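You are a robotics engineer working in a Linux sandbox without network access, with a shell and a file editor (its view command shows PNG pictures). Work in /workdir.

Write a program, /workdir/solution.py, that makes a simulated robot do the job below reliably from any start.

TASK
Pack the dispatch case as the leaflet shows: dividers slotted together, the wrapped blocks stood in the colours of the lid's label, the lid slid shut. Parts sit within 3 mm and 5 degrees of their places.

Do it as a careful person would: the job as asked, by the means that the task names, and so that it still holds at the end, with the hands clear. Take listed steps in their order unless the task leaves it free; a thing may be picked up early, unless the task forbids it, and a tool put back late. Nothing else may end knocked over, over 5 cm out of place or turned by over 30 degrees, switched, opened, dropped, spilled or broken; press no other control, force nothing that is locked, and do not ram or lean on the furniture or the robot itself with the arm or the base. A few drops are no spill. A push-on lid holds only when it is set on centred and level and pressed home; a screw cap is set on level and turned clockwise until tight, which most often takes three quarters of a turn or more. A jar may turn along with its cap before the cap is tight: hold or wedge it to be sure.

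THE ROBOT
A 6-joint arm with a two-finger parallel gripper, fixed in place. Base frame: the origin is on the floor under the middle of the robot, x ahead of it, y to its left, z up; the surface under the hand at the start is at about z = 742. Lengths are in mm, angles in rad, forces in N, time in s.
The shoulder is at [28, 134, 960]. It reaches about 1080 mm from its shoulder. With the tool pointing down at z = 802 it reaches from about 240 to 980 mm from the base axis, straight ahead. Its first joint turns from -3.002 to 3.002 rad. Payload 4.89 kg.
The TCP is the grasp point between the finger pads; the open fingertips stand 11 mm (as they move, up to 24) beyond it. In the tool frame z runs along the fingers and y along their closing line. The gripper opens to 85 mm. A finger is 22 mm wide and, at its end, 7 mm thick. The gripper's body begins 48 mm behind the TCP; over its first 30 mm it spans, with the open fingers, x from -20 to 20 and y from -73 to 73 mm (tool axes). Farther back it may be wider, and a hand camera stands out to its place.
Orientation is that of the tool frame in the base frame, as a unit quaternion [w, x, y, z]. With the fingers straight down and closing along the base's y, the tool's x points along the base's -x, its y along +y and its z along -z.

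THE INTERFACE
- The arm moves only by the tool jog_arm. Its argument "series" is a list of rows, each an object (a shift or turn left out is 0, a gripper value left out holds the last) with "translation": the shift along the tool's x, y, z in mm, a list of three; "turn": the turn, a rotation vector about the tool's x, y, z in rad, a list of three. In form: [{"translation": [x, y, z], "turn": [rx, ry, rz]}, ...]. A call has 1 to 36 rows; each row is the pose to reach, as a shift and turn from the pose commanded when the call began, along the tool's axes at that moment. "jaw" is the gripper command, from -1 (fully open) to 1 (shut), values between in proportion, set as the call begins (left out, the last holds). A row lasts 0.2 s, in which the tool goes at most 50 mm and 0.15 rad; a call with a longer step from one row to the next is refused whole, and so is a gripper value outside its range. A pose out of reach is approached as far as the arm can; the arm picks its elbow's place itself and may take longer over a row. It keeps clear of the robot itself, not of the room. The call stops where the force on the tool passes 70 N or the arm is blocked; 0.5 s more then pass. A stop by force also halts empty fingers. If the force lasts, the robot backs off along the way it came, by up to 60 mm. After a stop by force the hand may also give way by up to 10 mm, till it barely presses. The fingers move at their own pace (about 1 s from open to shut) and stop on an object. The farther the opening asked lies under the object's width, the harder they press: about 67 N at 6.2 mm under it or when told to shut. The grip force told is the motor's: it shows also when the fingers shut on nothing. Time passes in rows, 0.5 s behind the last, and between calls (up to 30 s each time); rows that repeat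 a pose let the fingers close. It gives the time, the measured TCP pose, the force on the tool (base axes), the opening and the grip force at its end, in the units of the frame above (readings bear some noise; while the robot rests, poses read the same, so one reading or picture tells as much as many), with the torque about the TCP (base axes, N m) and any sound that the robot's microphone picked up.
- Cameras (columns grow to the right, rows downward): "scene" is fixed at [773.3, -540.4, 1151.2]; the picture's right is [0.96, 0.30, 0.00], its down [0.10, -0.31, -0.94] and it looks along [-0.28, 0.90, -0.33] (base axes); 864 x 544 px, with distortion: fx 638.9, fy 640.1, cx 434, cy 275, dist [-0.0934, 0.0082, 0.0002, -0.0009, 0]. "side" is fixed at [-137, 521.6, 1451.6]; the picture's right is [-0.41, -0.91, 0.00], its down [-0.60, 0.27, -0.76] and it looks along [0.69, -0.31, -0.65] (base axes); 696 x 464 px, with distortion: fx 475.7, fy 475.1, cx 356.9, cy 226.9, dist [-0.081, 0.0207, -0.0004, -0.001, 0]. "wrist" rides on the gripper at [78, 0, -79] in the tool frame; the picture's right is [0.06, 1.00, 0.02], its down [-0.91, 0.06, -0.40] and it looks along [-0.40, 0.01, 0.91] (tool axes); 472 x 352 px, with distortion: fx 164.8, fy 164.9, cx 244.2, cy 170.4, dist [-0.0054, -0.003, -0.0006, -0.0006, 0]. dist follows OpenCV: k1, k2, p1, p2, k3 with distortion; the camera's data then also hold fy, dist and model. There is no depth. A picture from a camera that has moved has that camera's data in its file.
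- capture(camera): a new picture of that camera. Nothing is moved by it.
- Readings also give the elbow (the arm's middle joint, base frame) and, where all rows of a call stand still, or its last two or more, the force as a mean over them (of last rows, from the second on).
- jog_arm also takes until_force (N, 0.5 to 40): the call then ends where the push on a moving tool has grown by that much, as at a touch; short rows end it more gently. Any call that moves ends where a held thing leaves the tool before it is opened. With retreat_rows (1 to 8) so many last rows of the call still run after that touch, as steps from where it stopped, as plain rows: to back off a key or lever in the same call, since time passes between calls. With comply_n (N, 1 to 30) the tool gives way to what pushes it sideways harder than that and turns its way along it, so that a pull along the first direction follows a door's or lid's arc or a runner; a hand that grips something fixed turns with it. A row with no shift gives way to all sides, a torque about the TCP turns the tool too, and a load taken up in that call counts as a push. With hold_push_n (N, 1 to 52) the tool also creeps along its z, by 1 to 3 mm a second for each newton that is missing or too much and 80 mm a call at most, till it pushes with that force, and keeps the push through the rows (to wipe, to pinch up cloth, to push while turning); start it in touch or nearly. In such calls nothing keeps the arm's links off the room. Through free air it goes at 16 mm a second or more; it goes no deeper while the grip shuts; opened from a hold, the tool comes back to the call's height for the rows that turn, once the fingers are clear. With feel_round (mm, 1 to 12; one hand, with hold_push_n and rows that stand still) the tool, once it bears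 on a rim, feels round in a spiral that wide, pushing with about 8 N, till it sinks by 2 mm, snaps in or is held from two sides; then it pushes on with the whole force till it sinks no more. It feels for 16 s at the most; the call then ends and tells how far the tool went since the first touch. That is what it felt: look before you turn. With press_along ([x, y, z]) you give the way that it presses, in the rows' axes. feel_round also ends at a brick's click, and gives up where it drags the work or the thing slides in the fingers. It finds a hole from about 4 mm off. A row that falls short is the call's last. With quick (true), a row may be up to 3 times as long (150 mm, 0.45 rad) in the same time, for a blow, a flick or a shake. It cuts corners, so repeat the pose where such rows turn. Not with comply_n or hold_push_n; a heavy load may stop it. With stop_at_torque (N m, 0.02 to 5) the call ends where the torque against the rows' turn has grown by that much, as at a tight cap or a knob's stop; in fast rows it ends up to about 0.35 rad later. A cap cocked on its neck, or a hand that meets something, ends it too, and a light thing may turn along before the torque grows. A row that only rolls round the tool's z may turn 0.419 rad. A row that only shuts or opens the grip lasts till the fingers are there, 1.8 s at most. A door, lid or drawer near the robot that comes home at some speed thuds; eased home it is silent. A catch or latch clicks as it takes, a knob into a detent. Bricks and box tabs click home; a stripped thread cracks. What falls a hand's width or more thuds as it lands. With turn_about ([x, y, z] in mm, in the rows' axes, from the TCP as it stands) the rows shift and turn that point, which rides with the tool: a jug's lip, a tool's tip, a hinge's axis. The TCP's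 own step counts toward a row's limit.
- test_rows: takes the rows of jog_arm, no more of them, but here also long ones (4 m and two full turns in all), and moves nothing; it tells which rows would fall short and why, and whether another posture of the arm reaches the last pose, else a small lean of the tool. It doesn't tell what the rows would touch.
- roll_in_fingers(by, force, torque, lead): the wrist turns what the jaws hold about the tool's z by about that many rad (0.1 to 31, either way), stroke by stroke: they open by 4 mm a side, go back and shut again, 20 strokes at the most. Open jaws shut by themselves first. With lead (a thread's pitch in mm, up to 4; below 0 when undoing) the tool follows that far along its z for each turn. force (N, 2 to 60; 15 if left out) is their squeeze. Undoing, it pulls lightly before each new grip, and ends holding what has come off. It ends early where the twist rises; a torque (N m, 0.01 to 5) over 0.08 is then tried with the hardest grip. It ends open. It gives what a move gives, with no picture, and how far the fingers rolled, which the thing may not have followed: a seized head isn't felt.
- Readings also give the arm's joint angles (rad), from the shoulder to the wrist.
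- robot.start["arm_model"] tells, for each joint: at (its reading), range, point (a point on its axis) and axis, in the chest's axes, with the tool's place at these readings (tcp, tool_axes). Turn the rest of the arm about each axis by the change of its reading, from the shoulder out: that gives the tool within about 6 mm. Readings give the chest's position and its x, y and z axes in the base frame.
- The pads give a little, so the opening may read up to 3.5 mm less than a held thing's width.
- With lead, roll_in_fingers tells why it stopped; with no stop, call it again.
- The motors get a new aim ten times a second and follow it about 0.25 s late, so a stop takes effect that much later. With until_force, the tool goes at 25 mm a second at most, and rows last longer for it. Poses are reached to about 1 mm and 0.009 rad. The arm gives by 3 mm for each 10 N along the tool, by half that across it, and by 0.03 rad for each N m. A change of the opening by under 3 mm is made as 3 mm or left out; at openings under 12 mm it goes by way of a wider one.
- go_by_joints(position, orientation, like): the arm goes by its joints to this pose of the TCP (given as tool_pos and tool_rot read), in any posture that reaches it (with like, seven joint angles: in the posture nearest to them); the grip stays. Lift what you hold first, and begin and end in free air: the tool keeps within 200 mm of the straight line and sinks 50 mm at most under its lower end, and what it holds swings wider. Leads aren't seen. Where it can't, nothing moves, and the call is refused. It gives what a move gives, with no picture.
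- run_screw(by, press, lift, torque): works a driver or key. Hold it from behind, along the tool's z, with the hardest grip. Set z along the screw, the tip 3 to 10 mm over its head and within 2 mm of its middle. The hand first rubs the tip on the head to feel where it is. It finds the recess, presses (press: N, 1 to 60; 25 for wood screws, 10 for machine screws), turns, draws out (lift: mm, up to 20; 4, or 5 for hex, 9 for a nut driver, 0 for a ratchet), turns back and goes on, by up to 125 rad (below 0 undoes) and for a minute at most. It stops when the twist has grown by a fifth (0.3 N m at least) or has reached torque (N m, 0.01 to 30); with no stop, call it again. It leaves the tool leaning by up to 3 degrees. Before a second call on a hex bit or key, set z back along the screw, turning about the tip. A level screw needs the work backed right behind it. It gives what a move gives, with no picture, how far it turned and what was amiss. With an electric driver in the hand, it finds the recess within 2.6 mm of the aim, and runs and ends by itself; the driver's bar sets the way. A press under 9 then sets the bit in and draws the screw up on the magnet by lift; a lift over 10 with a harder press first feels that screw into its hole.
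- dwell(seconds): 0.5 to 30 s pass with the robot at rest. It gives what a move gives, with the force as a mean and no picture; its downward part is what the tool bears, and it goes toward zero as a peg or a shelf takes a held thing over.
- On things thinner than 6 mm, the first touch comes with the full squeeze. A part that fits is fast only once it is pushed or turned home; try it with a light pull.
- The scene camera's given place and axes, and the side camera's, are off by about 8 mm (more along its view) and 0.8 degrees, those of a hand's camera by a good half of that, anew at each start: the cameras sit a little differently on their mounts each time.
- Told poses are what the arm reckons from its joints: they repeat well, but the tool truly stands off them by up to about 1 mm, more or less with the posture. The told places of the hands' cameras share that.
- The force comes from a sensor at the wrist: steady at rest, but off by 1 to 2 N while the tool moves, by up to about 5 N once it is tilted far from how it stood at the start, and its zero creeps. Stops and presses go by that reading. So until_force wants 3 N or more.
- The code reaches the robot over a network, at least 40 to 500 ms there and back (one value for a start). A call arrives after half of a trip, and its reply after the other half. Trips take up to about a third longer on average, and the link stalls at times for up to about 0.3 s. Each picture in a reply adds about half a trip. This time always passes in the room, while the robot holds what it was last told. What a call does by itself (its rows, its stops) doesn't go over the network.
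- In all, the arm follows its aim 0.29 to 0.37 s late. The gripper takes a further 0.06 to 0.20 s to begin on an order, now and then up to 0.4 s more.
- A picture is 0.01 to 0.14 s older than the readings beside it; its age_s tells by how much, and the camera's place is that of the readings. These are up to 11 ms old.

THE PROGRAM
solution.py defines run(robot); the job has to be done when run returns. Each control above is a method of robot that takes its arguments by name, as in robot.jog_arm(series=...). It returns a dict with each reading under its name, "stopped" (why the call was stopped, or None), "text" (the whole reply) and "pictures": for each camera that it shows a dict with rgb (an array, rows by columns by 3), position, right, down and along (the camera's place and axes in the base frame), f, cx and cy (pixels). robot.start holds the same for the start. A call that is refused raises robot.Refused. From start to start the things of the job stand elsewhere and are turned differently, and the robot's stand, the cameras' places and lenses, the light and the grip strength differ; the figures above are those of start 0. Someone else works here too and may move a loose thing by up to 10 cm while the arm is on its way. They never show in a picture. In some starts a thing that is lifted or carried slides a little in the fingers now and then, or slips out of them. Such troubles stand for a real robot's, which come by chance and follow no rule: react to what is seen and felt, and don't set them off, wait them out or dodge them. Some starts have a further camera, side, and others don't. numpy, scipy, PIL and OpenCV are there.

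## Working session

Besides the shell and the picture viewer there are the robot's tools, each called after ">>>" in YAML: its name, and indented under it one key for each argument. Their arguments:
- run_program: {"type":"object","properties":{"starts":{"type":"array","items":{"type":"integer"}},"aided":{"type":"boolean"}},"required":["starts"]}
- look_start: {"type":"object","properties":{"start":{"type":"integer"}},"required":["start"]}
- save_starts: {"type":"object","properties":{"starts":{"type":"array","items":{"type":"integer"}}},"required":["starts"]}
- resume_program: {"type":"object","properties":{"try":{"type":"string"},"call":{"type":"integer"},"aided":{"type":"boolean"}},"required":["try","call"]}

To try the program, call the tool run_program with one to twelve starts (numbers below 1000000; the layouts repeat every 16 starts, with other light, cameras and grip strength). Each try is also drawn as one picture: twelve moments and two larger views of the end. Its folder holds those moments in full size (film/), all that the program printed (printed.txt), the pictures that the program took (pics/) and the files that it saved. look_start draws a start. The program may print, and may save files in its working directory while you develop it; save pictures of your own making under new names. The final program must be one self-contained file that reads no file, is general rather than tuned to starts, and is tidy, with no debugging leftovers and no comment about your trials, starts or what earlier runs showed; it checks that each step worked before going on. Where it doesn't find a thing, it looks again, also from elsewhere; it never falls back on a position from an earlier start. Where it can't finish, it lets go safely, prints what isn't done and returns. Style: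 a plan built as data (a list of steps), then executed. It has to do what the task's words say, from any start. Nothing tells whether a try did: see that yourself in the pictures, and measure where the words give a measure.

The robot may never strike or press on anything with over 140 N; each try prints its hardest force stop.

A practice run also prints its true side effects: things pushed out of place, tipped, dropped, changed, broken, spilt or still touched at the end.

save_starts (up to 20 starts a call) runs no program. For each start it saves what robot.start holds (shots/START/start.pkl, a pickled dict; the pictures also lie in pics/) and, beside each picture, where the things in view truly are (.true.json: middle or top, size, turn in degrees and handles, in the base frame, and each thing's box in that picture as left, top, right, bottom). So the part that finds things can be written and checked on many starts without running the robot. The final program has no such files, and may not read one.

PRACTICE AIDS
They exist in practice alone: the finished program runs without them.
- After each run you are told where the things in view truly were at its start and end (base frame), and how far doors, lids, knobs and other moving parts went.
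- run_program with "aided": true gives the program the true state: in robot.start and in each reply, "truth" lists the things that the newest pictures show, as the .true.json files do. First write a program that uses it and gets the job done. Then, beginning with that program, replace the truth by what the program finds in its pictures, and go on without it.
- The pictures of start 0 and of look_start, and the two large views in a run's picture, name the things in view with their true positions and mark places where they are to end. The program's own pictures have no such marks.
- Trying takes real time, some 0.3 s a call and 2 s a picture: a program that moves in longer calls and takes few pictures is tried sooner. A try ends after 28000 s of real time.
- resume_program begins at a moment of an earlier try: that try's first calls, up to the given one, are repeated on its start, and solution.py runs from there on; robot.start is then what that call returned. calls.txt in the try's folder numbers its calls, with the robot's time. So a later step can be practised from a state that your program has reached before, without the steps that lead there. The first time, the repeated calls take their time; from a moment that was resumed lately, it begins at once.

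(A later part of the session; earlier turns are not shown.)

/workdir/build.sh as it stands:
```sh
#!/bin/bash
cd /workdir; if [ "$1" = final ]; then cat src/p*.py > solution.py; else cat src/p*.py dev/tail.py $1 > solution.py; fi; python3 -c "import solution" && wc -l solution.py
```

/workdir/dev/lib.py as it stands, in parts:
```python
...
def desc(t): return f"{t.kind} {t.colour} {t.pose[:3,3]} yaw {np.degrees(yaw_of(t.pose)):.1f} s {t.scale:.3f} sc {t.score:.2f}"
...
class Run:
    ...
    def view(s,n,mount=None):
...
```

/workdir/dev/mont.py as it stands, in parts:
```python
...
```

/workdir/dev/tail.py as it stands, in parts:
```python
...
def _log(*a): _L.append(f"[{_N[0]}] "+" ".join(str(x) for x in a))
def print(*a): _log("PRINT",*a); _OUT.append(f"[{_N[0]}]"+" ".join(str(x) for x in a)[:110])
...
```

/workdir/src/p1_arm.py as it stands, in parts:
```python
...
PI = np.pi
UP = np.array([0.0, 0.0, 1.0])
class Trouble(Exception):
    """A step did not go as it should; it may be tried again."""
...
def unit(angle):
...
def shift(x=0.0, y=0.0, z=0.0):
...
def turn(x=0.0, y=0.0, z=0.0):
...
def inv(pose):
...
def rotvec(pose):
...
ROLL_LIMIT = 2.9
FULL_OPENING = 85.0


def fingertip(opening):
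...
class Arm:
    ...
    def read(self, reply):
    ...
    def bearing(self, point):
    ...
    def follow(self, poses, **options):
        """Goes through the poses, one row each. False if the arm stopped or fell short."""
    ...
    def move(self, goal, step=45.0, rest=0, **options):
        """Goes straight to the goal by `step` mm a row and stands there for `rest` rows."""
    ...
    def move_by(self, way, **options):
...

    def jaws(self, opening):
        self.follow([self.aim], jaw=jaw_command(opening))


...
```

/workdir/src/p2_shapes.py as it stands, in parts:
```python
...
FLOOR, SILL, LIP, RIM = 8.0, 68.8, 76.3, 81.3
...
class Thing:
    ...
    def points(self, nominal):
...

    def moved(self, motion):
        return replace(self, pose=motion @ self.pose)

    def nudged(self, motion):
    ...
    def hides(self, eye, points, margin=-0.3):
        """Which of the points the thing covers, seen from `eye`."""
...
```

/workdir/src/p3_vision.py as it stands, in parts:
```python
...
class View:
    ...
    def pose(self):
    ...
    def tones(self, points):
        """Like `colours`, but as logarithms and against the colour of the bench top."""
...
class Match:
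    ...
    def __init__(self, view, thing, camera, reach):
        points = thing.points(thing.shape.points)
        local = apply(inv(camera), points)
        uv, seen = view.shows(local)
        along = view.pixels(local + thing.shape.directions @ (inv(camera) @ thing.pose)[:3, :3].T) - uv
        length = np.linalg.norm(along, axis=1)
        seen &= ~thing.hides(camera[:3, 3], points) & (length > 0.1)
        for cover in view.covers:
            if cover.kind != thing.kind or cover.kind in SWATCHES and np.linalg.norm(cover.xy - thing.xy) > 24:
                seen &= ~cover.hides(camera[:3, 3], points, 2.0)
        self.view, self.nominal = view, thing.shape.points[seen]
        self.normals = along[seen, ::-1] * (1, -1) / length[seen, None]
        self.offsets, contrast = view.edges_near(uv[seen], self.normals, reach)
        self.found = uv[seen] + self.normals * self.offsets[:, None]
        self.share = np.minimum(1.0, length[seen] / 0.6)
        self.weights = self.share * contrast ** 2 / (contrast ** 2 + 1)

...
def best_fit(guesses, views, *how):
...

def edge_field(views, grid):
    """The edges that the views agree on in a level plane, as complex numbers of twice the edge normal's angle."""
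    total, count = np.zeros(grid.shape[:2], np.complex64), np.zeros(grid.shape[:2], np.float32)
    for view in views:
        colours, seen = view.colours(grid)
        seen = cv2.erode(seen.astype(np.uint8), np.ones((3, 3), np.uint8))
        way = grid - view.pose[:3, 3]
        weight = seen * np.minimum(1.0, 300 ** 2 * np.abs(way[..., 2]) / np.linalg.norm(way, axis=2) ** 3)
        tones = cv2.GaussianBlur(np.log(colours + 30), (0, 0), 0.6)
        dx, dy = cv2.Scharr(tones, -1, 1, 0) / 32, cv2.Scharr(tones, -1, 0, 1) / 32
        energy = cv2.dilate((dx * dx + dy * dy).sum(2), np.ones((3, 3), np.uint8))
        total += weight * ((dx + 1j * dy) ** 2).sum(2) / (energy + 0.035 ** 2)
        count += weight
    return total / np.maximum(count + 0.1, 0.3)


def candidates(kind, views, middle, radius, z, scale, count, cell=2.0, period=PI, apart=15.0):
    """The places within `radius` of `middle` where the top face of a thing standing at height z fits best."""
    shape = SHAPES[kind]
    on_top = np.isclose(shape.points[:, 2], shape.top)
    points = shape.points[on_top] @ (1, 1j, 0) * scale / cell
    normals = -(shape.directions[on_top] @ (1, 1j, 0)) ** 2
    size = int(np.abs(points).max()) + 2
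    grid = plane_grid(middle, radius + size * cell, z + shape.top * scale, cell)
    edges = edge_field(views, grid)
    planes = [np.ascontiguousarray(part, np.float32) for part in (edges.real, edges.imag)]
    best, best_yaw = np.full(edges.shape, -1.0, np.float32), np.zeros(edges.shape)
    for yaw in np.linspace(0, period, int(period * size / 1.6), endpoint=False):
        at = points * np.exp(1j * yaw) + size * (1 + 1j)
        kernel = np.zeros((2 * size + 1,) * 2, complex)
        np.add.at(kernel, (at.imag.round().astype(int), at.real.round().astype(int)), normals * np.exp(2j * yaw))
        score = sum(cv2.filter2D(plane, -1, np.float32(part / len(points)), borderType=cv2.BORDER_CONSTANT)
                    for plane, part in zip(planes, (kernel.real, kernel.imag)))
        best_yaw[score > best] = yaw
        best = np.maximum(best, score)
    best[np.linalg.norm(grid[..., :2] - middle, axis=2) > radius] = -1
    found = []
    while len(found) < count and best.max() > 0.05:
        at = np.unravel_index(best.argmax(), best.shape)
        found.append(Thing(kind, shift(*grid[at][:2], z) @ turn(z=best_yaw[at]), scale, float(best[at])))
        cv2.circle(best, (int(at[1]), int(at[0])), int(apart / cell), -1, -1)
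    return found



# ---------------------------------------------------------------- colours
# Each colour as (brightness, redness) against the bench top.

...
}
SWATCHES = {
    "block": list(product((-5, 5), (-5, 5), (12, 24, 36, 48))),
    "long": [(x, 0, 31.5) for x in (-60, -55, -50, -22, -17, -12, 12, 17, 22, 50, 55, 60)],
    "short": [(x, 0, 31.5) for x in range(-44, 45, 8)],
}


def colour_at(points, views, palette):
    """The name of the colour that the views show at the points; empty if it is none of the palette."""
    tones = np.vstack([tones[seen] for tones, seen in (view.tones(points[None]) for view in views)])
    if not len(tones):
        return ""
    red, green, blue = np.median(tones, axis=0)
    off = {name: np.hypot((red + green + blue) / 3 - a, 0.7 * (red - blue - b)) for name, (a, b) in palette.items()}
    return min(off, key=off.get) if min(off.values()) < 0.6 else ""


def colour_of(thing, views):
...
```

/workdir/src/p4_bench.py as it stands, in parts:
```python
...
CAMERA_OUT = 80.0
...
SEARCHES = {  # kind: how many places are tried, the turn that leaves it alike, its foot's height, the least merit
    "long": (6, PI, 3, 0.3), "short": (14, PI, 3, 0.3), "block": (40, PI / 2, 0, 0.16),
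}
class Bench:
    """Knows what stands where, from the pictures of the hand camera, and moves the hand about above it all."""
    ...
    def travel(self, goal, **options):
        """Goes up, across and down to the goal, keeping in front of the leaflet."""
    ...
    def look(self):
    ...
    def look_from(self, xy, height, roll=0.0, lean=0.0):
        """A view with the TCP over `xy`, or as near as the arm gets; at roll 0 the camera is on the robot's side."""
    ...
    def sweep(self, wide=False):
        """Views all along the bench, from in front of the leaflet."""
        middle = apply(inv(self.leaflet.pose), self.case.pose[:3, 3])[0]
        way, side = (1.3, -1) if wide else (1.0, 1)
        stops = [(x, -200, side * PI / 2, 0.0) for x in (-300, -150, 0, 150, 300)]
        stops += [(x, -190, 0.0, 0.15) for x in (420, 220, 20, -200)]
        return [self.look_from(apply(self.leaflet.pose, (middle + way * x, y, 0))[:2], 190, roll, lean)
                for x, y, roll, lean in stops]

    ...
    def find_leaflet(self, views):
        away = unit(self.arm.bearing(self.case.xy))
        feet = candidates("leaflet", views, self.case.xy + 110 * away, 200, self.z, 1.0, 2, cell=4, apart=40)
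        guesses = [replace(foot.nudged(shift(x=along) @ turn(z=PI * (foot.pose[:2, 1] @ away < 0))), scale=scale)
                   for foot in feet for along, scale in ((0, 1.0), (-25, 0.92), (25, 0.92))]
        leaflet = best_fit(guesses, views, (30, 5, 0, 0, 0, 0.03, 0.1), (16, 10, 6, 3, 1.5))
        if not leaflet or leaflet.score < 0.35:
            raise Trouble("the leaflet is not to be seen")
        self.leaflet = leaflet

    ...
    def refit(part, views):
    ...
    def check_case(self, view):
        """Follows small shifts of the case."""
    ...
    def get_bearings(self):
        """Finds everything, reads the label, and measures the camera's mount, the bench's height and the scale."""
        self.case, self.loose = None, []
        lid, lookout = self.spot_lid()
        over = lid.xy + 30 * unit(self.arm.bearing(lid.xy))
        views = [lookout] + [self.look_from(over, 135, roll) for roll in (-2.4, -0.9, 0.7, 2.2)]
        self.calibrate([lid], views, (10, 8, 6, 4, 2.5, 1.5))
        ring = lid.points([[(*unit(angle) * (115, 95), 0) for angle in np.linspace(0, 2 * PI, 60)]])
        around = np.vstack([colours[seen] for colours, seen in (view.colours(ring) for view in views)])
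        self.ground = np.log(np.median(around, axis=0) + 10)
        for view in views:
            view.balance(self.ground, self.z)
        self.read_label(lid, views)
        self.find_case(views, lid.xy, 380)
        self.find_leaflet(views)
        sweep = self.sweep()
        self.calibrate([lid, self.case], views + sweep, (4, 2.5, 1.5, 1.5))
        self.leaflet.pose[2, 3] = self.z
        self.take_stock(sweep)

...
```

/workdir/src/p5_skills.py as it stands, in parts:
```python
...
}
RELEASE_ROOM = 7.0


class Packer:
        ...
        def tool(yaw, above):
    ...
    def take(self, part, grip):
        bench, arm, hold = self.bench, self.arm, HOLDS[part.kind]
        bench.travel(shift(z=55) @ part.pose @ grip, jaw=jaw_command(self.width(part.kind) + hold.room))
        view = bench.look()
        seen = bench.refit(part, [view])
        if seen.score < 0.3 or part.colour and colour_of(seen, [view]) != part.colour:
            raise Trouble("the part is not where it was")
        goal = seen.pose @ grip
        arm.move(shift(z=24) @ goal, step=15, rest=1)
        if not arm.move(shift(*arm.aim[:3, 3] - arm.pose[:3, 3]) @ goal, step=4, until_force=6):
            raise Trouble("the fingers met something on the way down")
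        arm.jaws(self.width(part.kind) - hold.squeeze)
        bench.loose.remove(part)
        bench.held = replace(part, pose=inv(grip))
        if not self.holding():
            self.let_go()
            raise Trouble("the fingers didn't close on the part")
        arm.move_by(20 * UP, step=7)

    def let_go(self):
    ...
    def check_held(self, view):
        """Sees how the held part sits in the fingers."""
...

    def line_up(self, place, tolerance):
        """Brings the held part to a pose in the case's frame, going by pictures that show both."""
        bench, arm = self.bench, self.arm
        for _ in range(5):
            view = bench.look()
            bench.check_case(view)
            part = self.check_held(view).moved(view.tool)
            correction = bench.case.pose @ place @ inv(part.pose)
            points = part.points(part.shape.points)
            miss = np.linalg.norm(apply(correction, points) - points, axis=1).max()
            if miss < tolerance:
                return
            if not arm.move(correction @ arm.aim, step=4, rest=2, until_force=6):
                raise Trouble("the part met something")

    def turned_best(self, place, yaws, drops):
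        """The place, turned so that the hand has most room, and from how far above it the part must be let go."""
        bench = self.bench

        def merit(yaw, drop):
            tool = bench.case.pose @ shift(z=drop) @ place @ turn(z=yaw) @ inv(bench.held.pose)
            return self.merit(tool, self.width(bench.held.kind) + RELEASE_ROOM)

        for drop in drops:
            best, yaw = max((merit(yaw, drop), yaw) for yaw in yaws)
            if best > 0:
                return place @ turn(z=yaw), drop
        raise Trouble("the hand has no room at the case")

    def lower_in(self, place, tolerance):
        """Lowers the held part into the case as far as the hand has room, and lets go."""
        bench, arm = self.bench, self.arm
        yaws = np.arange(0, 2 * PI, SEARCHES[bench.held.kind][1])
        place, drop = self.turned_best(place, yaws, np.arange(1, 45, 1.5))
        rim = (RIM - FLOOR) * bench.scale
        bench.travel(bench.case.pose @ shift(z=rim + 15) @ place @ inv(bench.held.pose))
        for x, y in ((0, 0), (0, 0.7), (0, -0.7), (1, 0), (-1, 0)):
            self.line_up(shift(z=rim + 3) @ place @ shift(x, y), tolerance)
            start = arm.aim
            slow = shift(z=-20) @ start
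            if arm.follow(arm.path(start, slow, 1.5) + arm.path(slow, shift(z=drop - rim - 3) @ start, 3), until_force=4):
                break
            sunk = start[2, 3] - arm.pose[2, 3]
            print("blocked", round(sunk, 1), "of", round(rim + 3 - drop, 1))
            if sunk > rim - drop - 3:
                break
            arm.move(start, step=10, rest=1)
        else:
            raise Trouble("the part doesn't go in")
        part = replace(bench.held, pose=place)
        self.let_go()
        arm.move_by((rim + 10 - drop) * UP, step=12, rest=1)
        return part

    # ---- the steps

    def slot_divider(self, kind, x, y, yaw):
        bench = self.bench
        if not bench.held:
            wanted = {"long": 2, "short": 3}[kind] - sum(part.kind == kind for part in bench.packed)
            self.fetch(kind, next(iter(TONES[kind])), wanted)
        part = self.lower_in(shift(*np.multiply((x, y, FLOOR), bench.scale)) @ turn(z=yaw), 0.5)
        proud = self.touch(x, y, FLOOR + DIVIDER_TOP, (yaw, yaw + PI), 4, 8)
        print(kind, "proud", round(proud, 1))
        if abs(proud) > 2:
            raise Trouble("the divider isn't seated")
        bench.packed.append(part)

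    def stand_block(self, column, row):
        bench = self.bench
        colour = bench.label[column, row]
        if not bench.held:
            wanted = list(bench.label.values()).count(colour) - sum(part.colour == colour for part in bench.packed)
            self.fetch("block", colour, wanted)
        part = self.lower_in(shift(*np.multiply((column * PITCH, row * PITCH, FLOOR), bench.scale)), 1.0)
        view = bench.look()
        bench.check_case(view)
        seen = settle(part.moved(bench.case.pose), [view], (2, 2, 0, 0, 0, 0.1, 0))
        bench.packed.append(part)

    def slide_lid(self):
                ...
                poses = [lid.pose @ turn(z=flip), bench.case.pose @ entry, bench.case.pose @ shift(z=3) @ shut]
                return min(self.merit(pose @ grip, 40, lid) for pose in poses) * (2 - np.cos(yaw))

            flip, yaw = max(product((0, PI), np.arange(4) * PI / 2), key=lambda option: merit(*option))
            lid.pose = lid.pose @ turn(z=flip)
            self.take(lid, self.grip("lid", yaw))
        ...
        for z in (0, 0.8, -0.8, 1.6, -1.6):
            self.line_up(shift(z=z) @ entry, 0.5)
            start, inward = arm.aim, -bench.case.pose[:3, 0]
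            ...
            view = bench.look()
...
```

```bash
cd /workdir && cat runs/010_start13/log.txt
```

```text
z10/1 [-0.1  0.2  0.1  1.7 -0.9 -1.2] [0.13 0.34 0.27 1.48 2.1  3.04] then [-0.1  0.1 -0.   1.7 -0.9 -0.9] [0.14 0.29 0.22 1.48 2.1  3.44]
z10/3 [-0.2  0.1  0.1  1.1 -1.4 -0.1] [0.2  0.2  0.15 1.79 1.23 3.01] then [-0.2 -0.   0.1  1.1 -1.4 -0.1] [0.17 0.22 0.21 1.79 1.23 3.01]
z10/7 [-0.2  0.1 -0.1 -0.  -0.8  1.5] [0.11 0.24 0.15 2.62 2.88 1.21] then [-0.2 -0.   0.  -0.4 -1.6  1.5] [0.27 0.19 0.14 2.7  2.45 1.21]
z25/1 [-0.1  0.1 -0.  -0.  -0.8 -0.6] [0.16 0.23 0.16 1.05 2.96 2.79] then [-0.2  0.1 -0.1 -0.3 -0.7 -0.6] [0.16 0.28 0.23 1.28 2.9  2.79]
xz/1 [ 0.   0.3 -0.2 -0.4 -1.2 -0.7] [0.27 0.3  0.22 2.38 1.39 1.23] then [ 0.   0.2  0.1 -0.4 -1.2 -0.7] [0.27 0.25 0.2  2.38 1.39 1.23]
xz/3 [ 0.1 -0.1  0.2 -0.6 -2.  -1.6] [0.28 0.35 0.16 1.71 2.19 2.  ] then [ 0.1 -0.   0.  -1.4 -1.6 -1.6] [0.32 0.23 0.28 1.68 1.88 2.  ]
xzr/1 [ 0.1 -0.  -0.2  0.1 -1.   1.1] [0.23 0.11 0.3  2.05 1.63 2.14] then [ 0.1 -0.1 -0.1  0.1 -1.   1.9] [0.21 0.26 0.24 2.05 1.63 2.07]
xzr/3 [ 0.  -0.  -0.3  1.1 -0.5  0.5] [0.32 0.25 0.2  2.2  2.31 2.69] then [ 0.1 -0.   0.   0.8 -0.4  0.8] [0.27 0.15 0.3  2.29 2.22 2.7 ]
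xyzr/2 [ 0.2  0.2  0.   0.2 -2.   1.7] [0.25 0.26 0.23 2.03 1.59 2.05] then [ 0.2  0.3  0.1  0.3 -1.7  1.9] [0.26 0.18 0.13 2.03 1.63 2.34]
z10/1 [ 0.4 -0.2 -0.5  1.1  0.1  1.1] [0.2  0.11 0.1  2.58 1.41 2.12] then [ 0.3 -0.1 -0.1 -0.   0.3  1.1] [0.28 0.22 0.18 2.9  1.49 2.12]
z10/3 [ 0.4 -0.  -0.6  2.6  1.4  0.5] [0.35 0.16 0.31 2.75 2.62 2.33] then [ 0.4  0.  -0.5  1.5  1.6  0.5] [0.35 0.11 0.13 2.28 2.68 2.33]
z10/7 [ 0.3 -0.2 -0.4  2.2  0.3  2.9] [0.19 0.25 0.24 2.73 2.44 1.97] then [ 0.2 -0.2 -0.3  1.3  0.4  2.9] [0.29 0.36 0.28 2.18 2.41 1.97]
z25/1 [ 0.5 -0.3 -0.4  2.3  0.6  2.1] [0.17 0.27 0.3  2.39 2.2  2.43] then [ 0.5 -0.3 -0.3  1.7  0.4  2.1] [0.19 0.25 0.15 1.97 2.06 2.43]
xz/1 [ 0.5 -0.2 -0.5  1.6  2.1  2.2] [0.23 0.14 0.14 2.19 2.13 2.57] then [ 0.6 -0.3 -0.4  1.2  1.8  2.2] [0.23 0.32 0.19 1.66 1.93 2.57]
xz/3 [ 0.4 -0.3 -0.4  0.  -0.3  0.9] [0.33 0.31 0.29 1.64 3.07 2.21] then [ 0.6 -0.4 -0.5  0.6 -0.4  0.9] [0.31 0.25 0.24 1.87 3.19 2.21]
xzr/1 [ 0.4 -0.3 -0.5  2.8  0.8  1.1] [0.3  0.17 0.28 2.1  1.04 1.8 ] then [ 0.4 -0.3 -0.5  2.5  0.9  1.4] [0.26 0.25 0.17 1.79 1.   1.72]
xzr/3 [ 0.7 -0.1 -0.5  1.1  1.1  2.8] [0.13 0.18 0.26 1.38 1.41 2.55] then [ 0.8 -0.2 -0.4  0.8  0.6  2.8] [0.18 0.14 0.21 1.23 1.35 2.55]
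xyzr/2 [ 0.7 -0.3 -0.5  0.6 -1.1  1.5] [0.3  0.26 0.19 1.98 2.36 2.94] then [ 0.7 -0.3 -0.6  0.8 -0.2  1.7] [0.21 0.25 0.32 1.91 2.15 2.6 ]
```

```bash
cd /workdir/dev && cat > t8.py <<'E'
from lib import *
ims=[]
for s in (1,4,7):
    R=Run(f'008_start{s}'); ns=sorted(R.meta); m=R.meta[ns[5]]
    V=[R.view(n,m['mount']) for n in ns[:5]]
    lid=best_fit(candidates('lid',V,V[1].tool[:2,3],100,m['z'],1,2,cell=3),V,(5,5,0,0,0,.1,.03))
    g=candidates("case", V, lid.xy, 380, m['z'], lid.scale, 3, cell=3, period=2 * PI)
    case=best_fit([x.nudged(turn(z=f)) for x in g for f in (0,PI)],V); print(desc(case))
    for v in V: v.covers=[case]
    away=unit(np.arctan2(case.xy[1],case.xy[0]-60))
    for VV in (V,V[:1]):
      for foot in candidates("leaflet", VV, case.xy + 110 * away, 200, m['z'], 1.0, 4, cell=4, apart=40):
        gs=[replace(foot.nudged(shift(x=along) @ turn(z=PI * (foot.pose[:2, 1] @ away < 0))), scale=scale) for along, scale in ((0, 1.0), (-25, 0.92), (25, 0.92))]
        f=best_fit(gs,V,(30, 5, 0, 0, 0, 0.03, 0.1), (16, 10, 6, 3, 1.5)); print('  ',len(VV),desc(foot),'->',desc(f))
R=Run('008_start0'); ns=sorted(R.meta); m=R.meta[34]; V=[R.view(n,m['mount']) for n in ns[5:14]]
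for c in candidates('short',V,np.array([572,422]),560,m['z']+3,.968,14):
    p=Bench.refit(c,V); P=p.points(SWATCHES['short']); t=np.median(np.vstack([t[k] for t,k in (v.tones(P[None]) for v in V)]),0)
    print(desc(c),colour_of(c,V),desc(p),t.mean().round(2),(t[0]-t[2]).round(2))
E
python3 t8.py
```

```text
Traceback (most recent call last):
  File "/workdir/dev/t8.py", line 5, in <module>
    V=[R.view(n,m['mount']) for n in ns[:5]]
       ~~~~~~^^^^^^^^^^^^^^
  File "/workdir/dev/lib.py", line 30, in view
    m=s.meta[n]; f=f'{s.d}/pics/{n:03d}_wrist'; p=json.load(open(f+'.json')); p['rgb']=cv2.imread(f+'.png')[...,::-1]
                                                            ~~~~^^^^^^^^^^^
FileNotFoundError: [Errno 2] No such file or directory: '/workdir/runs/008_start1/pics/004_wrist.json'
```

```bash
cd /workdir; ls runs/008_start1/pics | grep png | tr '\n' ' '; head -12 runs/008_start1/calls.txt | cut -c1-100; grep -v TRUTH runs/008_start1/log.txt | head -12 | cut -c1-150; ls runs/008_start0/pics | grep png | tr '\n' ' '
```

```text
000_scene.png 000_side.png 000_wrist.png 002_wrist.png 005_wrist.png 009_wrist.png 013_wrist.png 017_wrist.png 021_wrist.png 024_wrist.png 028_wrist.png 032_wrist.png 036_wrist.png 040_wrist.png 043_wrist.png 047_wrist.png 051_wrist.png 055_wrist.png 1 3.8 s jog_arm
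2 3.9 s capture
3 10.5 s jog_arm
4 10.6 s capture
5 11.9 s jog_arm
6 15.6 s jog_arm
7 15.9 s capture
8 17.1 s jog_arm
9 21.1 s jog_arm
10 21.2 s capture
11 22.4 s jog_arm
12 26.2 s jog_arm
[0] ===== find the parts and read the label
[1] travel 677 15  t 3.8 [79.3, 479.8, 1042.2] F [-0.38, -0.29, -0.28] T [0.07, -0.01, 0.01] op 85.1 0.0  
[2]   fit find_lid lid  [153.59 469.21 734.61] 171.0 d [-1.38 -2.76 -7.39] [ 0.  0. -0.] sc 0.77
[2]   fit find_lid lid  [121.48 474.85 732.14] 171.0 d [-2.31 -2.54 -9.86] [0. 0. 1.] sc 0.53
[2]   fit find_lid lid  [186.53 464.47 732.71] 171.0 d [-1.59 -1.03 -9.29] [ 0.  0. -0.] sc 0.53
[2]   fit find_lid lid  [167.57 451.79 726.38] 80.9 d [  3.64  -3.25 -15.62] [ 0.  0. -1.] sc 0.37
[3] travel 677 24  t 10.5 [158.8, 498.5, 877.0] F [-0.4, 0.1, 0.4] T [-0.02, -0.07, 0.01] op 85.1 0.2  
[5] rise 662 2  t 11.9 [159.5, 498.3, 917.4] F [-0.8, -0.5, -0.8] T [0.09, -0.1, 0.0] op 85.1 0.1  
[6] travel 677 15  t 15.6 [159.4, 498.6, 876.6] F [-0.5, -0.4, 0.1] T [0.04, -0.06, 0.0] op 85.1 0.1  
[8] rise 662 2  t 17.1 [159.4, 498.5, 916.9] F [-0.7, -0.3, -0.6] T [0.04, -0.1, -0.01] op 85.1 0.0  
[9] travel 677 16  t 21.1 [159.2, 498.6, 876.6] F [-0.1, -0.2, 0.1] T [0.01, -0.02, 0.02] op 85.1 0.1  
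[11] rise 662 2  t 22.4 [159.4, 498.6, 916.9] F [-0.2, -0.3, -0.5] T [0.01, -0.03, -0.01] op 85.1 0.0  
000_scene.png 000_side.png 000_wrist.png 002_wrist.png 005_wrist.png 009_wrist.png 013_wrist.png 017_wrist.png 021_wrist.png 023_wrist.png 026_wrist.png 028_wrist.png 031_wrist.png 033_wrist.png 036_wrist.png 038_wrist.png 041_wrist.png 044_wrist.png 050_wrist.png 059_wrist.png 061_wrist.png 064_wrist.png 066_wrist.png 068_wrist.png 077_wrist.png 083_wrist.png 092_wrist.png 094_wrist.png 096_wrist.png 099_wrist.png 101_wrist.png 105_wrist.png 108_wrist.png 110_wrist.png 112_wrist.png 114_wrist.png 119_wrist.png 121_wrist.png 123_wrist.png 125_wrist.png 127_wrist.png 132_wrist.png 134_wrist.png 136_wrist.png 140_wrist.png 142_wrist.png 144_wrist.png 146_wrist.png 148_wrist.png 155_wrist.png 158_wrist.png 160_wrist.png 162_wrist.png 164_wrist.png 167_wrist.png 169_wrist.png 171_wrist.png 173_wrist.png 176_wrist.png 178_wrist.png 180_wrist.png 182_wrist.png 184_wrist.png 188_wrist.png 191_wrist.png 193_wrist.png 195_wrist.png 197_wrist.png 202_wrist.png 207_wrist.png 210_wrist.png 212_wrist.png 214_wrist.png 216_wrist.png 218_wrist.png 220_wrist.png 223_wrist.png 225_wrist.png 
```

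```bash
cd /workdir/dev && sed -i "s|f=f'{s.d}/pics/{n:03d}_wrist';|f=sorted(glob.glob(s.d+'/pics/*_wrist.png'),key=lambda x:int(os.path.basename(x).split('_')[0]))[-len(s.meta):][sorted(s.meta).index(n)][:-4];|" lib.py && python3 t8.py
```

```text
case  [163.38 668.2  745.2 ] yaw -173.0 s 0.969 sc 0.76
   5 leaflet  [144.2  608.91 745.2 ] yaw 6.6 s 1.000 sc 0.38 -> leaflet  [141.6  616.07 745.2 ] yaw 9.2 s 0.978 sc 0.22
   5 leaflet  [104.2  604.91 745.2 ] yaw 6.6 s 1.000 sc 0.37 -> leaflet  [134.6  615.12 745.2 ] yaw 9.3 s 0.944 sc 0.22
   5 leaflet  [288.2  624.91 745.2 ] yaw 6.6 s 1.000 sc 0.35 -> leaflet  [324.4  645.58 745.2 ] yaw -0.2 s 1.000 sc 0.26
   5 leaflet  [184.2  612.91 745.2 ] yaw 6.6 s 1.000 sc 0.35 -> leaflet  [159.63 619.13 745.2 ] yaw 9.2 s 0.914 sc 0.22
   1 leaflet  [108.2  600.91 745.2 ] yaw 9.9 s 1.000 sc 0.33 -> leaflet  [129.3  611.78 745.2 ] yaw 10.0 s 0.966 sc 0.19
   1 leaflet  [164.2  608.91 745.2 ] yaw 5.0 s 1.000 sc 0.32 -> leaflet  [178.34 622.46 745.2 ] yaw 9.1 s 1.011 sc 0.22
   1 leaflet  [112.2  664.91 745.2 ] yaw 5.0 s 1.000 sc 0.32 -> leaflet  [ 92.2  667.39 745.2 ] yaw 2.9 s 1.000 sc 0.44
   1 leaflet  [ 68.2  660.91 745.2 ] yaw 5.0 s 1.000 sc 0.29 -> leaflet  [ 58.82 666.25 745.2 ] yaw 3.3 s 0.875 sc 0.48
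case  [237.49 634.17 749.4 ] yaw 176.6 s 0.998 sc 0.77
   5 leaflet  [155.14 580.1  749.4 ] yaw 176.7 s 1.000 sc 0.42 -> leaflet  [139.1  598.25 749.4 ] yaw -2.6 s 0.850 sc 0.21
   5 leaflet  [211.14 576.1  749.4 ] yaw 176.7 s 1.000 sc 0.39 -> leaflet  [227.93 584.49 749.4 ] yaw -8.2 s 0.964 sc 0.15
   5 leaflet  [339.14 568.1  749.4 ] yaw 176.7 s 1.000 sc 0.34 -> leaflet  [372.31 566.17 749.4 ] yaw -3.2 s 0.940 sc 0.09
   5 leaflet  [259.14 572.1  749.4 ] yaw 175.0 s 1.000 sc 0.33 -> leaflet  [232.2  583.75 749.4 ] yaw -8.2 s 0.944 sc 0.15
   1 leaflet  [159.14 580.1  749.4 ] yaw 176.7 s 1.000 sc 0.40 -> leaflet  [156.87 586.05 749.4 ] yaw -5.7 s 0.974 sc 0.18
   1 leaflet  [199.14 588.1  749.4 ] yaw -0.0 s 1.000 sc 0.36 -> leaflet  [182.85 587.56 749.4 ] yaw -0.7 s 0.859 sc 0.16
   1 leaflet  [199.14 632.1  749.4 ] yaw 178.3 s 1.000 sc 0.36 -> leaflet  [175.45 629.42 749.4 ] yaw -2.7 s 0.913 sc 0.19
   1 leaflet  [143.14 696.1  749.4 ] yaw 176.7 s 1.000 sc 0.34 -> leaflet  [107.89 701.36 749.4 ] yaw -2.5 s 0.896 sc 0.49
case  [606.49 408.82 727.1 ] yaw -65.9 s 0.995 sc 0.74
   5 leaflet  [498.57 502.72 727.1 ] yaw 113.9 s 1.000 sc 0.35 -> leaflet  [498.91 505.29 727.1 ] yaw -65.5 s 0.968 sc 0.17
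   5 leaflet  [518.57 458.72 727.1 ] yaw 113.9 s 1.000 sc 0.34 -> leaflet  [510.19 479.57 727.1 ] yaw -66.1 s 0.851 sc 0.18
   5 leaflet  [538.57 414.72 727.1 ] yaw 113.9 s 1.000 sc 0.33 -> leaflet  [536.22 433.2  727.1 ] yaw -64.3 s 0.877 sc 0.12
   5 leaflet  [586.57 310.72 727.1 ] yaw 115.6 s 1.000 sc 0.28 -> leaflet  [570.1  350.65 727.1 ] yaw -67.7 s 0.929 sc 0.09
   1 leaflet  [702.57 506.72 727.1 ] yaw 140.4 s 1.000 sc 0.33 -> leaflet  [711.7  512.54 727.1 ] yaw -39.5 s 1.009 sc 0.66
   1 leaflet  [670.57 534.72 727.1 ] yaw 140.4 s 1.000 sc 0.29 -> leaflet  [711.68 512.56 727.1 ] yaw -39.5 s 1.009 sc 0.66
   1 leaflet  [738.57 478.72 727.1 ] yaw 140.4 s 1.000 sc 0.29 -> leaflet  [711.72 512.53 727.1 ] yaw -39.5 s 1.009 sc 0.66
   1 leaflet  [518.57 454.72 727.1 ] yaw 113.9 s 1.000 sc 0.25 -> leaflet  [511.22 481.78 727.1 ] yaw -65.1 s 0.857 sc 0.18
short  [894.    70.   744.64] yaw 47.5 s 0.968 sc 0.68  short  [897.92  75.15 745.01] yaw 47.7 s 0.968 sc 0.36 -0.94 1.03
short  [342.   494.   744.64] yaw 139.2 s 0.968 sc 0.66 brown short  [342.33 494.28 744.5 ] yaw 137.6 s 0.968 sc 0.84 -0.12 0.45
short  [318.   668.   744.64] yaw 34.0 s 0.968 sc 0.66  short  [316.14 666.91 744.49] yaw 34.4 s 0.968 sc 0.49 0.27 0.31
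short  [846.   100.   744.64] yaw 50.9 s 0.968 sc 0.65  short  [851.12 106.4  744.94] yaw 50.4 s 0.968 sc 0.57 0.31 0.48
short  [884.    60.   744.64] yaw 47.5 s 0.968 sc 0.65  short  [881.7   58.56 746.81] yaw 47.6 s 0.968 sc 0.37 -0.93 1.09
short  [810.   -34.   744.64] yaw 135.8 s 0.968 sc 0.64 brown short  [815.31 -39.9  742.74] yaw 137.7 s 0.968 sc 0.55 -0.91 0.1
short  [834.   -56.   744.64] yaw 139.2 s 0.968 sc 0.63 brown short  [828.8  -52.68 741.36] yaw 137.7 s 0.968 sc 0.58 -0.75 0.06
short  [836.    88.   744.64] yaw 50.9 s 0.968 sc 0.63  short  [835.37  87.29 744.57] yaw 50.2 s 0.968 sc 0.58 0.3 0.48
short  [330.   676.   744.64] yaw 34.0 s 0.968 sc 0.62  short  [322.9  671.39 744.61] yaw 34.4 s 0.968 sc 0.48 0.31 0.25
short  [856.   112.   744.64] yaw 50.9 s 0.968 sc 0.62  short  [851.22 106.51 744.92] yaw 50.4 s 0.968 sc 0.57 0.3 0.48
short  [820.   -44.   744.64] yaw 139.2 s 0.968 sc 0.61 brown short  [826.35 -50.28 741.94] yaw 137.8 s 0.968 sc 0.58 -0.73 0.05
short  [904.    82.   744.64] yaw 47.5 s 0.968 sc 0.61 brown short  [905.86  83.43 744.82] yaw 47.3 s 0.968 sc 0.35 -0.92 1.01
short  [302.   680.   744.64] yaw 34.0 s 0.968 sc 0.60  short  [309.39 690.41 737.59] yaw 36.1 s 0.968 sc 0.45 0.45 0.15
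short  [346.   656.   744.64] yaw 47.5 s 0.968 sc 0.60  short  [346.63 656.34 744.5 ] yaw 47.9 s 0.968 sc 0.43 -0.27 0.21
```

```bash
cd /workdir && python3 - <<'E'
p='src/p3_vision.py'; s=open(p).read()
old=s[s.index('# Each colour as (brightness'):s.index('SWATCHES = {')]
s=s.replace(old,'''# Each colour as its brightness and redness against the bench top, and how far each may be off.

TONES = {
    "label": {"copper": (-0.1, 1.05, 0.7, 0.9), "silver": (0.35, 0.0, 0.7, 0.7), "dark": (-0.55, 0.4, 0.7, 0.7)},
    "block": {"copper": (-0.9, 1.65, 0.9, 0.9), "silver": (-0.15, 0.0, 0.8, 0.4), "dark": (-1.4, 0.9, 0.8, 0.8)},
    "long": {"cream": (0.5, 0.25, 0.55, 0.45)},
    "short": {"brown": (-0.35, 0.55, 0.75, 0.35)},
    "leaflet": {"white": (0.5, 0.05, 0.4, 0.4)},
}
''')
s=s.replace('''    "short": [(x, 0, 31.5) for x in range(-44, 45, 8)],
''','''    "short": [(x, 0, 31.5) for x in range(-44, 45, 8)],
    "leaflet": [(x, 0.5 * z, z) for x in range(-180, 181, 20) for z in (6, 18)],
''')
s=s.replace('''    off = {name: np.hypot((red + green + blue) / 3 - a, 0.7 * (red - blue - b)) for name, (a, b) in palette.items()}
    return min(off, key=off.get) if min(off.values()) < 0.6 else ""''','''    tone = np.array([(red + green + blue) / 3, red - blue])
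    off = {name: np.linalg.norm((tone - known[:2]) / known[2:]) for name, known in palette.items()}
    return min(off, key=off.get) if min(off.values()) < 1 else ""''')
s=s.replace('''        for cover in view.covers:
            if cover.kind != thing.kind or cover.kind in SWATCHES and np.linalg.norm(cover.xy - thing.xy) > 24:
''','''        for cover in view.covers:
            if not cover.may_be(thing):
''')
s=s.replace('''def edge_field(views, grid):''','''def edge_field(views, grid, cover):''')
s=s.replace('''        seen = cv2.erode(seen.astype''','''        if cover:
            seen &= ~cover.hides(view.pose[:3, 3], grid.reshape(-1, 3), 2.0).reshape(seen.shape)
        seen = cv2.erode(seen.astype''')
s=s.replace("cell=2.0, period=PI, apart=15.0):","cell=2.0, period=PI, cover=None):").replace("edge_field(views, grid)\n","edge_field(views, grid, cover)\n").replace("int(apart / cell), -1, -1)","7, -1, -1)")
open(p,'w').write(s)

p='src/p2_shapes.py'; s=open(p).read()
s=s.replace('''    def moved(self, motion):''','''    def may_be(self, other):
        single = self.kind in ("case", "lid", "leaflet")
        return self.kind == other.kind and (single or np.linalg.norm(self.pose[:3, 3] - other.pose[:3, 3]) < 24)

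    def moved(self, motion):''')
open(p,'w').write(s)

p='src/p4_bench.py'; s=open(p).read()
old=s[s.index('        feet = candidates("leaflet"'):s.index('        leaflet = best_fit(')]
s=s.replace(old,'''        feet = candidates("leaflet", views, self.case.xy + 120 * away, 220, self.z, 1.0, 30, cell=4, cover=self.case)
        feet = [foot.nudged(turn(z=PI * (foot.pose[:2, 1] @ away < 0))) for foot in feet]
        feet = [foot for foot in feet if colour_of(foot, views) and (foot.xy - self.case.xy) @ foot.pose[:2, 1] > 55]
        guesses = [replace(foot.nudged(shift(x=along)), scale=scale)
                   for foot in feet[:3] for along, scale in ((0, 1.0), (-25, 0.92), (25, 0.92))]
''')
s=s.replace('"long": (6, PI, 3, 0.3), "short": (14, PI, 3, 0.3)','"long": (20, PI, 3, 0.3), "short": (70, PI, 3, 0.3)')
s=s.replace('''        self.find_leaflet(views)
''','''        over = self.case.xy - 70 * unit(self.arm.bearing(self.case.xy))
        views += [self.look_from(over, 190, roll) for roll in (PI / 2, -PI / 2)]
        self.find_leaflet(views)
''').replace("way, side = (1.3, -1) if wide else (1.0, 1)","way, side = (1.3, 1) if wide else (1.0, -1)")
s=s.replace("[(x, -200, side * PI / 2, 0.0) for x in (-300, -150, 0, 150, 300)]","[(x - side * CAMERA_OUT, -200, side * PI / 2, 0.0) for x in (-240, -80, 80, 230, 380)]")
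open(p,'w').write(s)

p='src/p1_arm.py'; s=open(p).read()
s=s.replace('''FULL_OPENING = 85.0
''','''FULL_OPENING = 85.0
LEAST_SHIFT, LEAST_TURN = 1.0, np.radians(0.5)
''')
s=s.replace('''    def jaws(self, opening):''','''    def correct(self, error, **options):
        """Makes up for an error, given in the tool's frame, in whole steps of the arm. Returns the steps made."""
        shifts, turns = np.fix(error[:3, 3] / LEAST_SHIFT + 0.4 * np.sign(error[:3, 3])), rotvec(error) / LEAST_TURN
        turns = np.fix(turns + 0.4 * np.sign(turns))
        steps = np.abs([shifts, turns]).max()
        if steps and not self.move(self.aim @ shift(*shifts * LEAST_SHIFT) @ turn(*turns * LEAST_TURN), **options):
            raise Trouble("the hand met something")
        return steps

    def jaws(self, opening):''')
open(p,'w').write(s)

p='src/p5_skills.py'; s=open(p).read()
old=s[s.index('    def line_up('):s.index('    def turned_best(')]
s=s.replace(old,'''    def line_up(self, place):
        """Brings the held part to a pose in the case's frame, going by pictures that show both."""
        bench = self.bench
        for _ in range(4):
            view = bench.look()
            bench.check_case(view)
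            error = inv(view.tool) @ bench.case.pose @ place @ inv(self.check_held(view).pose)
            _log("error", error[:3, 3], rotvec(error) * 1000)
            if self.arm.correct(error, step=4, rest=2, until_force=6) <= 1:
                return

''')
old=s[s.index('    def lower_in('):s.index('    # ---- the steps')]
s=s.replace(old,'''    def work_in(self, pose):
        """Goes down to a pose just past an edge. If the part bears on the edge, wiggles it there till it sinks in."""
        arm = self.arm
        free = arm.force[2]
        arm.move(pose, step=2, rest=2)
        for along, across, twist in WIGGLES:
            if arm.force[2] - free < 2:
                break
            print("wiggle", along, across, twist, round(arm.force[2] - free, 1))
            sweep = [0, 0.5, 1, 0.5, 0, -0.5, -1, -0.5, 0]
            arm.follow([pose @ shift(along, across * k) @ turn(z=twist * LEAST_TURN) for k in sweep] + [pose] * 3)
        return arm.force[2] - free < 2

    def lower_in(self, place, edges):
        """Lowers the held part into the case, past edges at the given heights, as far as the hand has room; lets go."""
        bench, arm = self.bench, self.arm
        yaws = np.arange(0, 2 * PI, SEARCHES[bench.held.kind][1])
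        place, drop = self.turned_best(place, yaws, np.arange(1, 45, 1.5))
        above = (RIM - FLOOR) * bench.scale + 4
        bench.travel(bench.case.pose @ shift(z=above + 12) @ place @ inv(bench.held.pose))
        self.line_up(shift(z=above) @ place)
        start = arm.aim
        if all(self.work_in(shift(z=-round(7 + (RIM - edge) * bench.scale)) @ start) for edge in edges):
            arm.move(shift(z=drop - above) @ start, step=3, until_force=5)
        short = arm.pose[2, 3] - (start[2, 3] + drop - above)
        if short > 6:
            arm.move(start, step=10)
            raise Trouble("the part doesn't go in")
        part = replace(bench.held, pose=place)
        self.let_go()
        arm.move_by((above + 8 - drop) * UP, step=12, rest=1)
        return part

''')
s=s.replace("RELEASE_ROOM = 7.0\n","RELEASE_ROOM = 7.0\nWIGGLES = ((0, 1, 0), (0, 2, 1), (0, 2, -1), (1, 2, 0), (-1, 2, 0), (2, 2, 0), (-2, 2, 0))  # along, across, twist\n")
s=s.replace("@ turn(z=yaw), 0.5)","@ turn(z=yaw), (RIM, SILL))").replace("bench.scale)), 1.0)","bench.scale)), ())").replace("@ entry, 0.5)","@ entry)")
s=s.replace("arm.move(shift(*arm.aim[:3, 3] - arm.pose[:3, 3]) @ goal, step=4, until_force=6)","arm.move(goal, step=4, until_force=6)")
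open(p,'w').write(s)
E
cat > dev/sum.sh <<'E'
#!/bin/bash
for d in /workdir/runs/$1_start*; do echo "== $(basename $d)"; grep -E "PRINT|Error" $d/log.txt | sed 's/ PRINT//' | cut -c1-${2:-110} | tr '\n' ';'; echo; done
E
chmod +x dev/sum.sh; ./build.sh
```

```text
1245 solution.py
```

>>> run_program:
  starts: [0,1,4,7]
  aided: true

```text
start 0: the program ran to its end; ended at 439 s after 221 calls; force stops 0; side effects: the hand isn't clear of case block; picture: runs/011_start0/film.png
truly, at the start (base frame, mm): dispatch case middle [572.0, 422.0, 782.0], turned -37.0 degrees; long divider middle [365.0, 520.0, 762.0], turned -42.0 degrees; long divider middle [388.0, 545.0, 762.0], turned -42.0 degrees; short divider middle [309.0, 446.0, 758.0], turned -49.0 degrees; short divider middle [342.0, 495.0, 762.0], turned -42.0 degrees; short divider middle [410.0, 570.0, 762.0], turned -42.0 degrees; copper wrapped block middle [674.0, 86.0, 770.0], turned -166.0 degrees; silver wrapped block middle [723.0, 54.0, 770.0], turned -166.0 degrees; dark wrapped block middle [822.0, 149.0, 770.0], turned -7.0 degrees; silver wrapped block middle [691.0, 265.0, 770.0], turned 47.0 degrees; dark wrapped block middle [748.0, 178.0, 770.0], turned 139.0 degrees; copper wrapped block middle [537.0, 308.0, 770.0], turned 16.0 degrees; copper wrapped block middle [580.0, 81.0, 770.0], turned 61.0 degrees; dark wrapped block middle [671.0, 359.0, 770.0], turned -68.0 degrees; silver wrapped block middle [652.0, 26.0, 770.0], turned 34.0 degrees; dark wrapped block middle [735.0, 313.0, 770.0], turned 126.0 degrees
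truly, at the end (base frame, mm): dispatch case middle [573.0, 423.0, 782.0], turned -37.0 degrees; long divider middle [563.0, 410.0, 766.0], turned -37.0 degrees; long divider middle [583.0, 437.0, 766.0], turned -37.0 degrees; short divider middle [546.0, 444.0, 766.0], turned -127.0 degrees; short divider middle [601.0, 404.0, 766.0], turned 53.0 degrees; short divider middle [572.0, 423.0, 766.0], turned 53.0 degrees; copper wrapped block middle [674.0, 86.0, 770.0], turned -165.0 degrees; silver wrapped block middle [723.0, 54.0, 770.0], turned -166.0 degrees; dark wrapped block middle [822.0, 149.0, 770.0], turned -7.0 degrees; silver wrapped block middle [691.0, 265.0, 770.0], turned 47.0 degrees; dark wrapped block middle [748.0, 178.0, 770.0], turned 139.0 degrees; copper wrapped block middle [537.0, 308.0, 770.0], turned 16.0 degrees; copper wrapped block middle [580.0, 81.0, 770.0], turned 61.0 degrees; dark wrapped block middle [671.0, 359.0, 770.0], turned -68.0 degrees; silver wrapped block middle [652.0, 26.0, 770.0], turned 34.0 degrees; dark wrapped block middle [735.0, 313.0, 770.0], turned 126.0 degrees
[196]stand block 1 of row 1: the fingers didn't close on the part
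[221]stand block 1 of row 1: the fingers didn't close on the part
[221]Not done: stand block 1 of row 1; stand block 2 of row 1; stand block 3 of row 1; stand block 4 of row 1; stan cpu 45

start 1: the program ran to its end; ended at 371 s after 182 calls; force stops 0; side effects: case short is still touched; picture: runs/011_start1/film.png
truly, at the start (base frame, mm): dispatch case middle [163.0, 667.0, 788.0], turned -173.0 degrees; long divider middle [-17.0, 620.0, 769.0], turned 4.0 degrees; long divider middle [-19.0, 654.0, 769.0], turned 4.0 degrees; short divider middle [-11.0, 520.0, 769.0], turned 4.0 degrees; short divider middle [-13.0, 554.0, 769.0], turned 4.0 degrees; short divider middle [-15.0, 587.0, 769.0], turned 4.0 degrees; copper wrapped block middle [336.0, 582.0, 777.0], turned 85.0 degrees; silver wrapped block middle [357.0, 644.0, 777.0], turned 128.0 degrees; dark wrapped block middle [473.0, 654.0, 777.0], turned -111.0 degrees; silver wrapped block middle [372.0, 542.0, 777.0], turned 120.0 degrees; dark wrapped block middle [426.0, 467.0, 777.0], turned 127.0 degrees; copper wrapped block middle [313.0, 656.0, 777.0], turned -95.0 degrees; copper wrapped block middle [473.0, 442.0, 777.0], turned -63.0 degrees; dark wrapped block middle [401.0, 733.0, 777.0], turned -9.0 degrees; silver wrapped block middle [551.0, 692.0, 777.0], turned -89.0 degrees; dark wrapped block middle [565.0, 516.0, 777.0], turned 105.0 degrees
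truly, at the end (base frame, mm): dispatch case middle [165.0, 665.0, 788.0], turned -173.0 degrees; long divider middle [162.0, 681.0, 773.0], turned 7.0 degrees; long divider middle [166.0, 648.0, 773.0], turned 7.0 degrees; short divider middle [-11.0, 520.0, 769.0], turned 4.0 degrees; short divider middle [-13.0, 554.0, 769.0], turned 4.0 degrees; short divider middle [198.0, 667.0, 850.0], turned 98.0 degrees; copper wrapped block middle [336.0, 582.0, 777.0], turned 85.0 degrees; silver wrapped block middle [357.0, 644.0, 777.0], turned 128.0 degrees; dark wrapped block middle [473.0, 654.0, 777.0], turned -111.0 degrees; silver wrapped block middle [372.0, 542.0, 777.0], turned 120.0 degrees; dark wrapped block middle [426.0, 467.0, 777.0], turned 127.0 degrees; copper wrapped block middle [313.0, 656.0, 777.0], turned -95.0 degrees; copper wrapped block middle [473.0, 442.0, 777.0], turned -63.0 degrees; dark wrapped block middle [401.0, 733.0, 777.0], turned -9.0 degrees; silver wrapped block middle [551.0, 692.0, 777.0], turned -89.0 degrees; dark wrapped block middle [565.0, 516.0, 777.0], turned 105.0 degrees
[180]wiggle -2 2 0 14.6
[182]slot in short divider 1: the part doesn't go in
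[182]Not done: slot in short divider 1; slot in short divider 2; slot in short divider 3; stand block 1 of row 1; s cpu 49

start 4: the program ran to its end; ended at 385 s after 210 calls; force stops 0; side effects: none; picture: runs/011_start4/film.png
truly, at the start (base frame, mm): dispatch case middle [239.0, 636.0, 786.0], turned 176.0 degrees; long divider middle [31.0, 610.0, 766.0], turned 177.0 degrees; long divider middle [34.0, 680.0, 766.0], turned -3.0 degrees; short divider middle [28.0, 540.0, 766.0], turned -3.0 degrees; short divider middle [29.0, 575.0, 766.0], turned -3.0 degrees; short divider middle [33.0, 645.0, 766.0], turned 177.0 degrees; copper wrapped block middle [582.0, 522.0, 774.0], turned 69.0 degrees; silver wrapped block middle [488.0, 616.0, 774.0], turned -57.0 degrees; dark wrapped block middle [367.0, 693.0, 774.0], turned 150.0 degrees; silver wrapped block middle [334.0, 549.0, 774.0], turned 159.0 degrees; dark wrapped block middle [514.0, 665.0, 774.0], turned -107.0 degrees; copper wrapped block middle [473.0, 408.0, 774.0], turned 71.0 degrees; copper wrapped block middle [450.0, 697.0, 774.0], turned 75.0 degrees; dark wrapped block middle [503.0, 486.0, 774.0], turned 75.0 degrees; silver wrapped block middle [530.0, 733.0, 774.0], turned 89.0 degrees; dark wrapped block middle [604.0, 572.0, 774.0], turned -173.0 degrees
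truly, at the end (base frame, mm): dispatch case middle [239.0, 636.0, 786.0], turned 176.0 degrees; long divider middle [240.0, 653.0, 769.0], turned 177.0 degrees; long divider middle [238.0, 619.0, 769.0], turned -4.0 degrees; short divider middle [204.0, 637.0, 769.0], turned 86.0 degrees; short divider middle [239.0, 637.0, 769.0], turned 86.0 degrees; short divider middle [274.0, 634.0, 769.0], turned -94.0 degrees; copper wrapped block middle [582.0, 522.0, 774.0], turned 70.0 degrees; silver wrapped block middle [488.0, 616.0, 774.0], turned -57.0 degrees; dark wrapped block middle [367.0, 693.0, 774.0], turned 150.0 degrees; silver wrapped block middle [334.0, 549.0, 774.0], turned 159.0 degrees; dark wrapped block middle [514.0, 665.0, 774.0], turned -107.0 degrees; copper wrapped block middle [473.0, 408.0, 774.0], turned 71.0 degrees; copper wrapped block middle [450.0, 697.0, 774.0], turned 75.0 degrees; dark wrapped block middle [503.0, 486.0, 774.0], turned 75.0 degrees; silver wrapped block middle [530.0, 733.0, 774.0], turned 89.0 degrees; dark wrapped block middle [604.0, 572.0, 774.0], turned -173.0 degrees
[189]stand block 1 of row 1: the fingers didn't close on the part
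[210]stand block 1 of row 1: the part is not where it was
[210]Not done: stand block 1 of row 1; stand block 2 of row 1; stand block 3 of row 1; stand block 4 of row 1; stan cpu 48

start 7: the program ran to its end; ended at 516 s after 208 calls; force stops 0; side effects: case short is still touched; picture: runs/011_start7/film.png
truly, at the start (base frame, mm): dispatch case middle [605.0, 406.0, 772.0], turned -66.0 degrees; long divider middle [395.0, 568.0, 753.0], turned -41.0 degrees; long divider middle [418.0, 594.0, 753.0], turned -41.0 degrees; short divider middle [328.0, 491.0, 753.0], turned -41.0 degrees; short divider middle [351.0, 517.0, 753.0], turned -41.0 degrees; short divider middle [373.0, 542.0, 753.0], turned -41.0 degrees; copper wrapped block middle [652.0, 150.0, 761.0], turned -62.0 degrees; silver wrapped block middle [571.0, 170.0, 761.0], turned -66.0 degrees; dark wrapped block middle [787.0, 198.0, 761.0], turned -45.0 degrees; silver wrapped block middle [614.0, 195.0, 761.0], turned -33.0 degrees; dark wrapped block middle [670.0, 263.0, 761.0], turned 139.0 degrees; copper wrapped block middle [700.0, 19.0, 761.0], turned 120.0 degrees; copper wrapped block middle [703.0, 191.0, 761.0], turned -35.0 degrees; dark wrapped block middle [762.0, 154.0, 761.0], turned -66.0 degrees; silver wrapped block middle [397.0, 391.0, 761.0], turned 106.0 degrees; dark wrapped block middle [923.0, 262.0, 761.0], turned 8.0 degrees
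truly, at the end (base frame, mm): dispatch case middle [605.0, 410.0, 772.0], turned -66.0 degrees; long divider middle [589.0, 404.0, 756.0], turned 114.0 degrees; long divider middle [620.0, 418.0, 756.0], turned 114.0 degrees; short divider middle [591.0, 441.0, 756.0], turned 24.0 degrees; short divider middle [608.0, 412.0, 833.0], turned 24.0 degrees; short divider middle [373.0, 542.0, 753.0], turned -41.0 degrees; copper wrapped block middle [652.0, 150.0, 761.0], turned -62.0 degrees; silver wrapped block middle [571.0, 170.0, 761.0], turned -66.0 degrees; dark wrapped block middle [787.0, 198.0, 761.0], turned -45.0 degrees; silver wrapped block middle [614.0, 195.0, 761.0], turned -33.0 degrees; dark wrapped block middle [670.0, 263.0, 761.0], turned 139.0 degrees; copper wrapped block middle [700.0, 19.0, 761.0], turned 120.0 degrees; copper wrapped block middle [703.0, 191.0, 761.0], turned -35.0 degrees; dark wrapped block middle [762.0, 154.0, 761.0], turned -66.0 degrees; silver wrapped block middle [397.0, 391.0, 761.0], turned 106.0 degrees; dark wrapped block middle [923.0, 262.0, 761.0], turned 8.0 degrees
[206]wiggle -2 2 0 3.9
[208]slot in short divider 2: the part doesn't go in
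[208]Not done: slot in short divider 2; slot in short divider 3; stand block 1 of row 1; stand block 2 of row 1; st cpu 45
```

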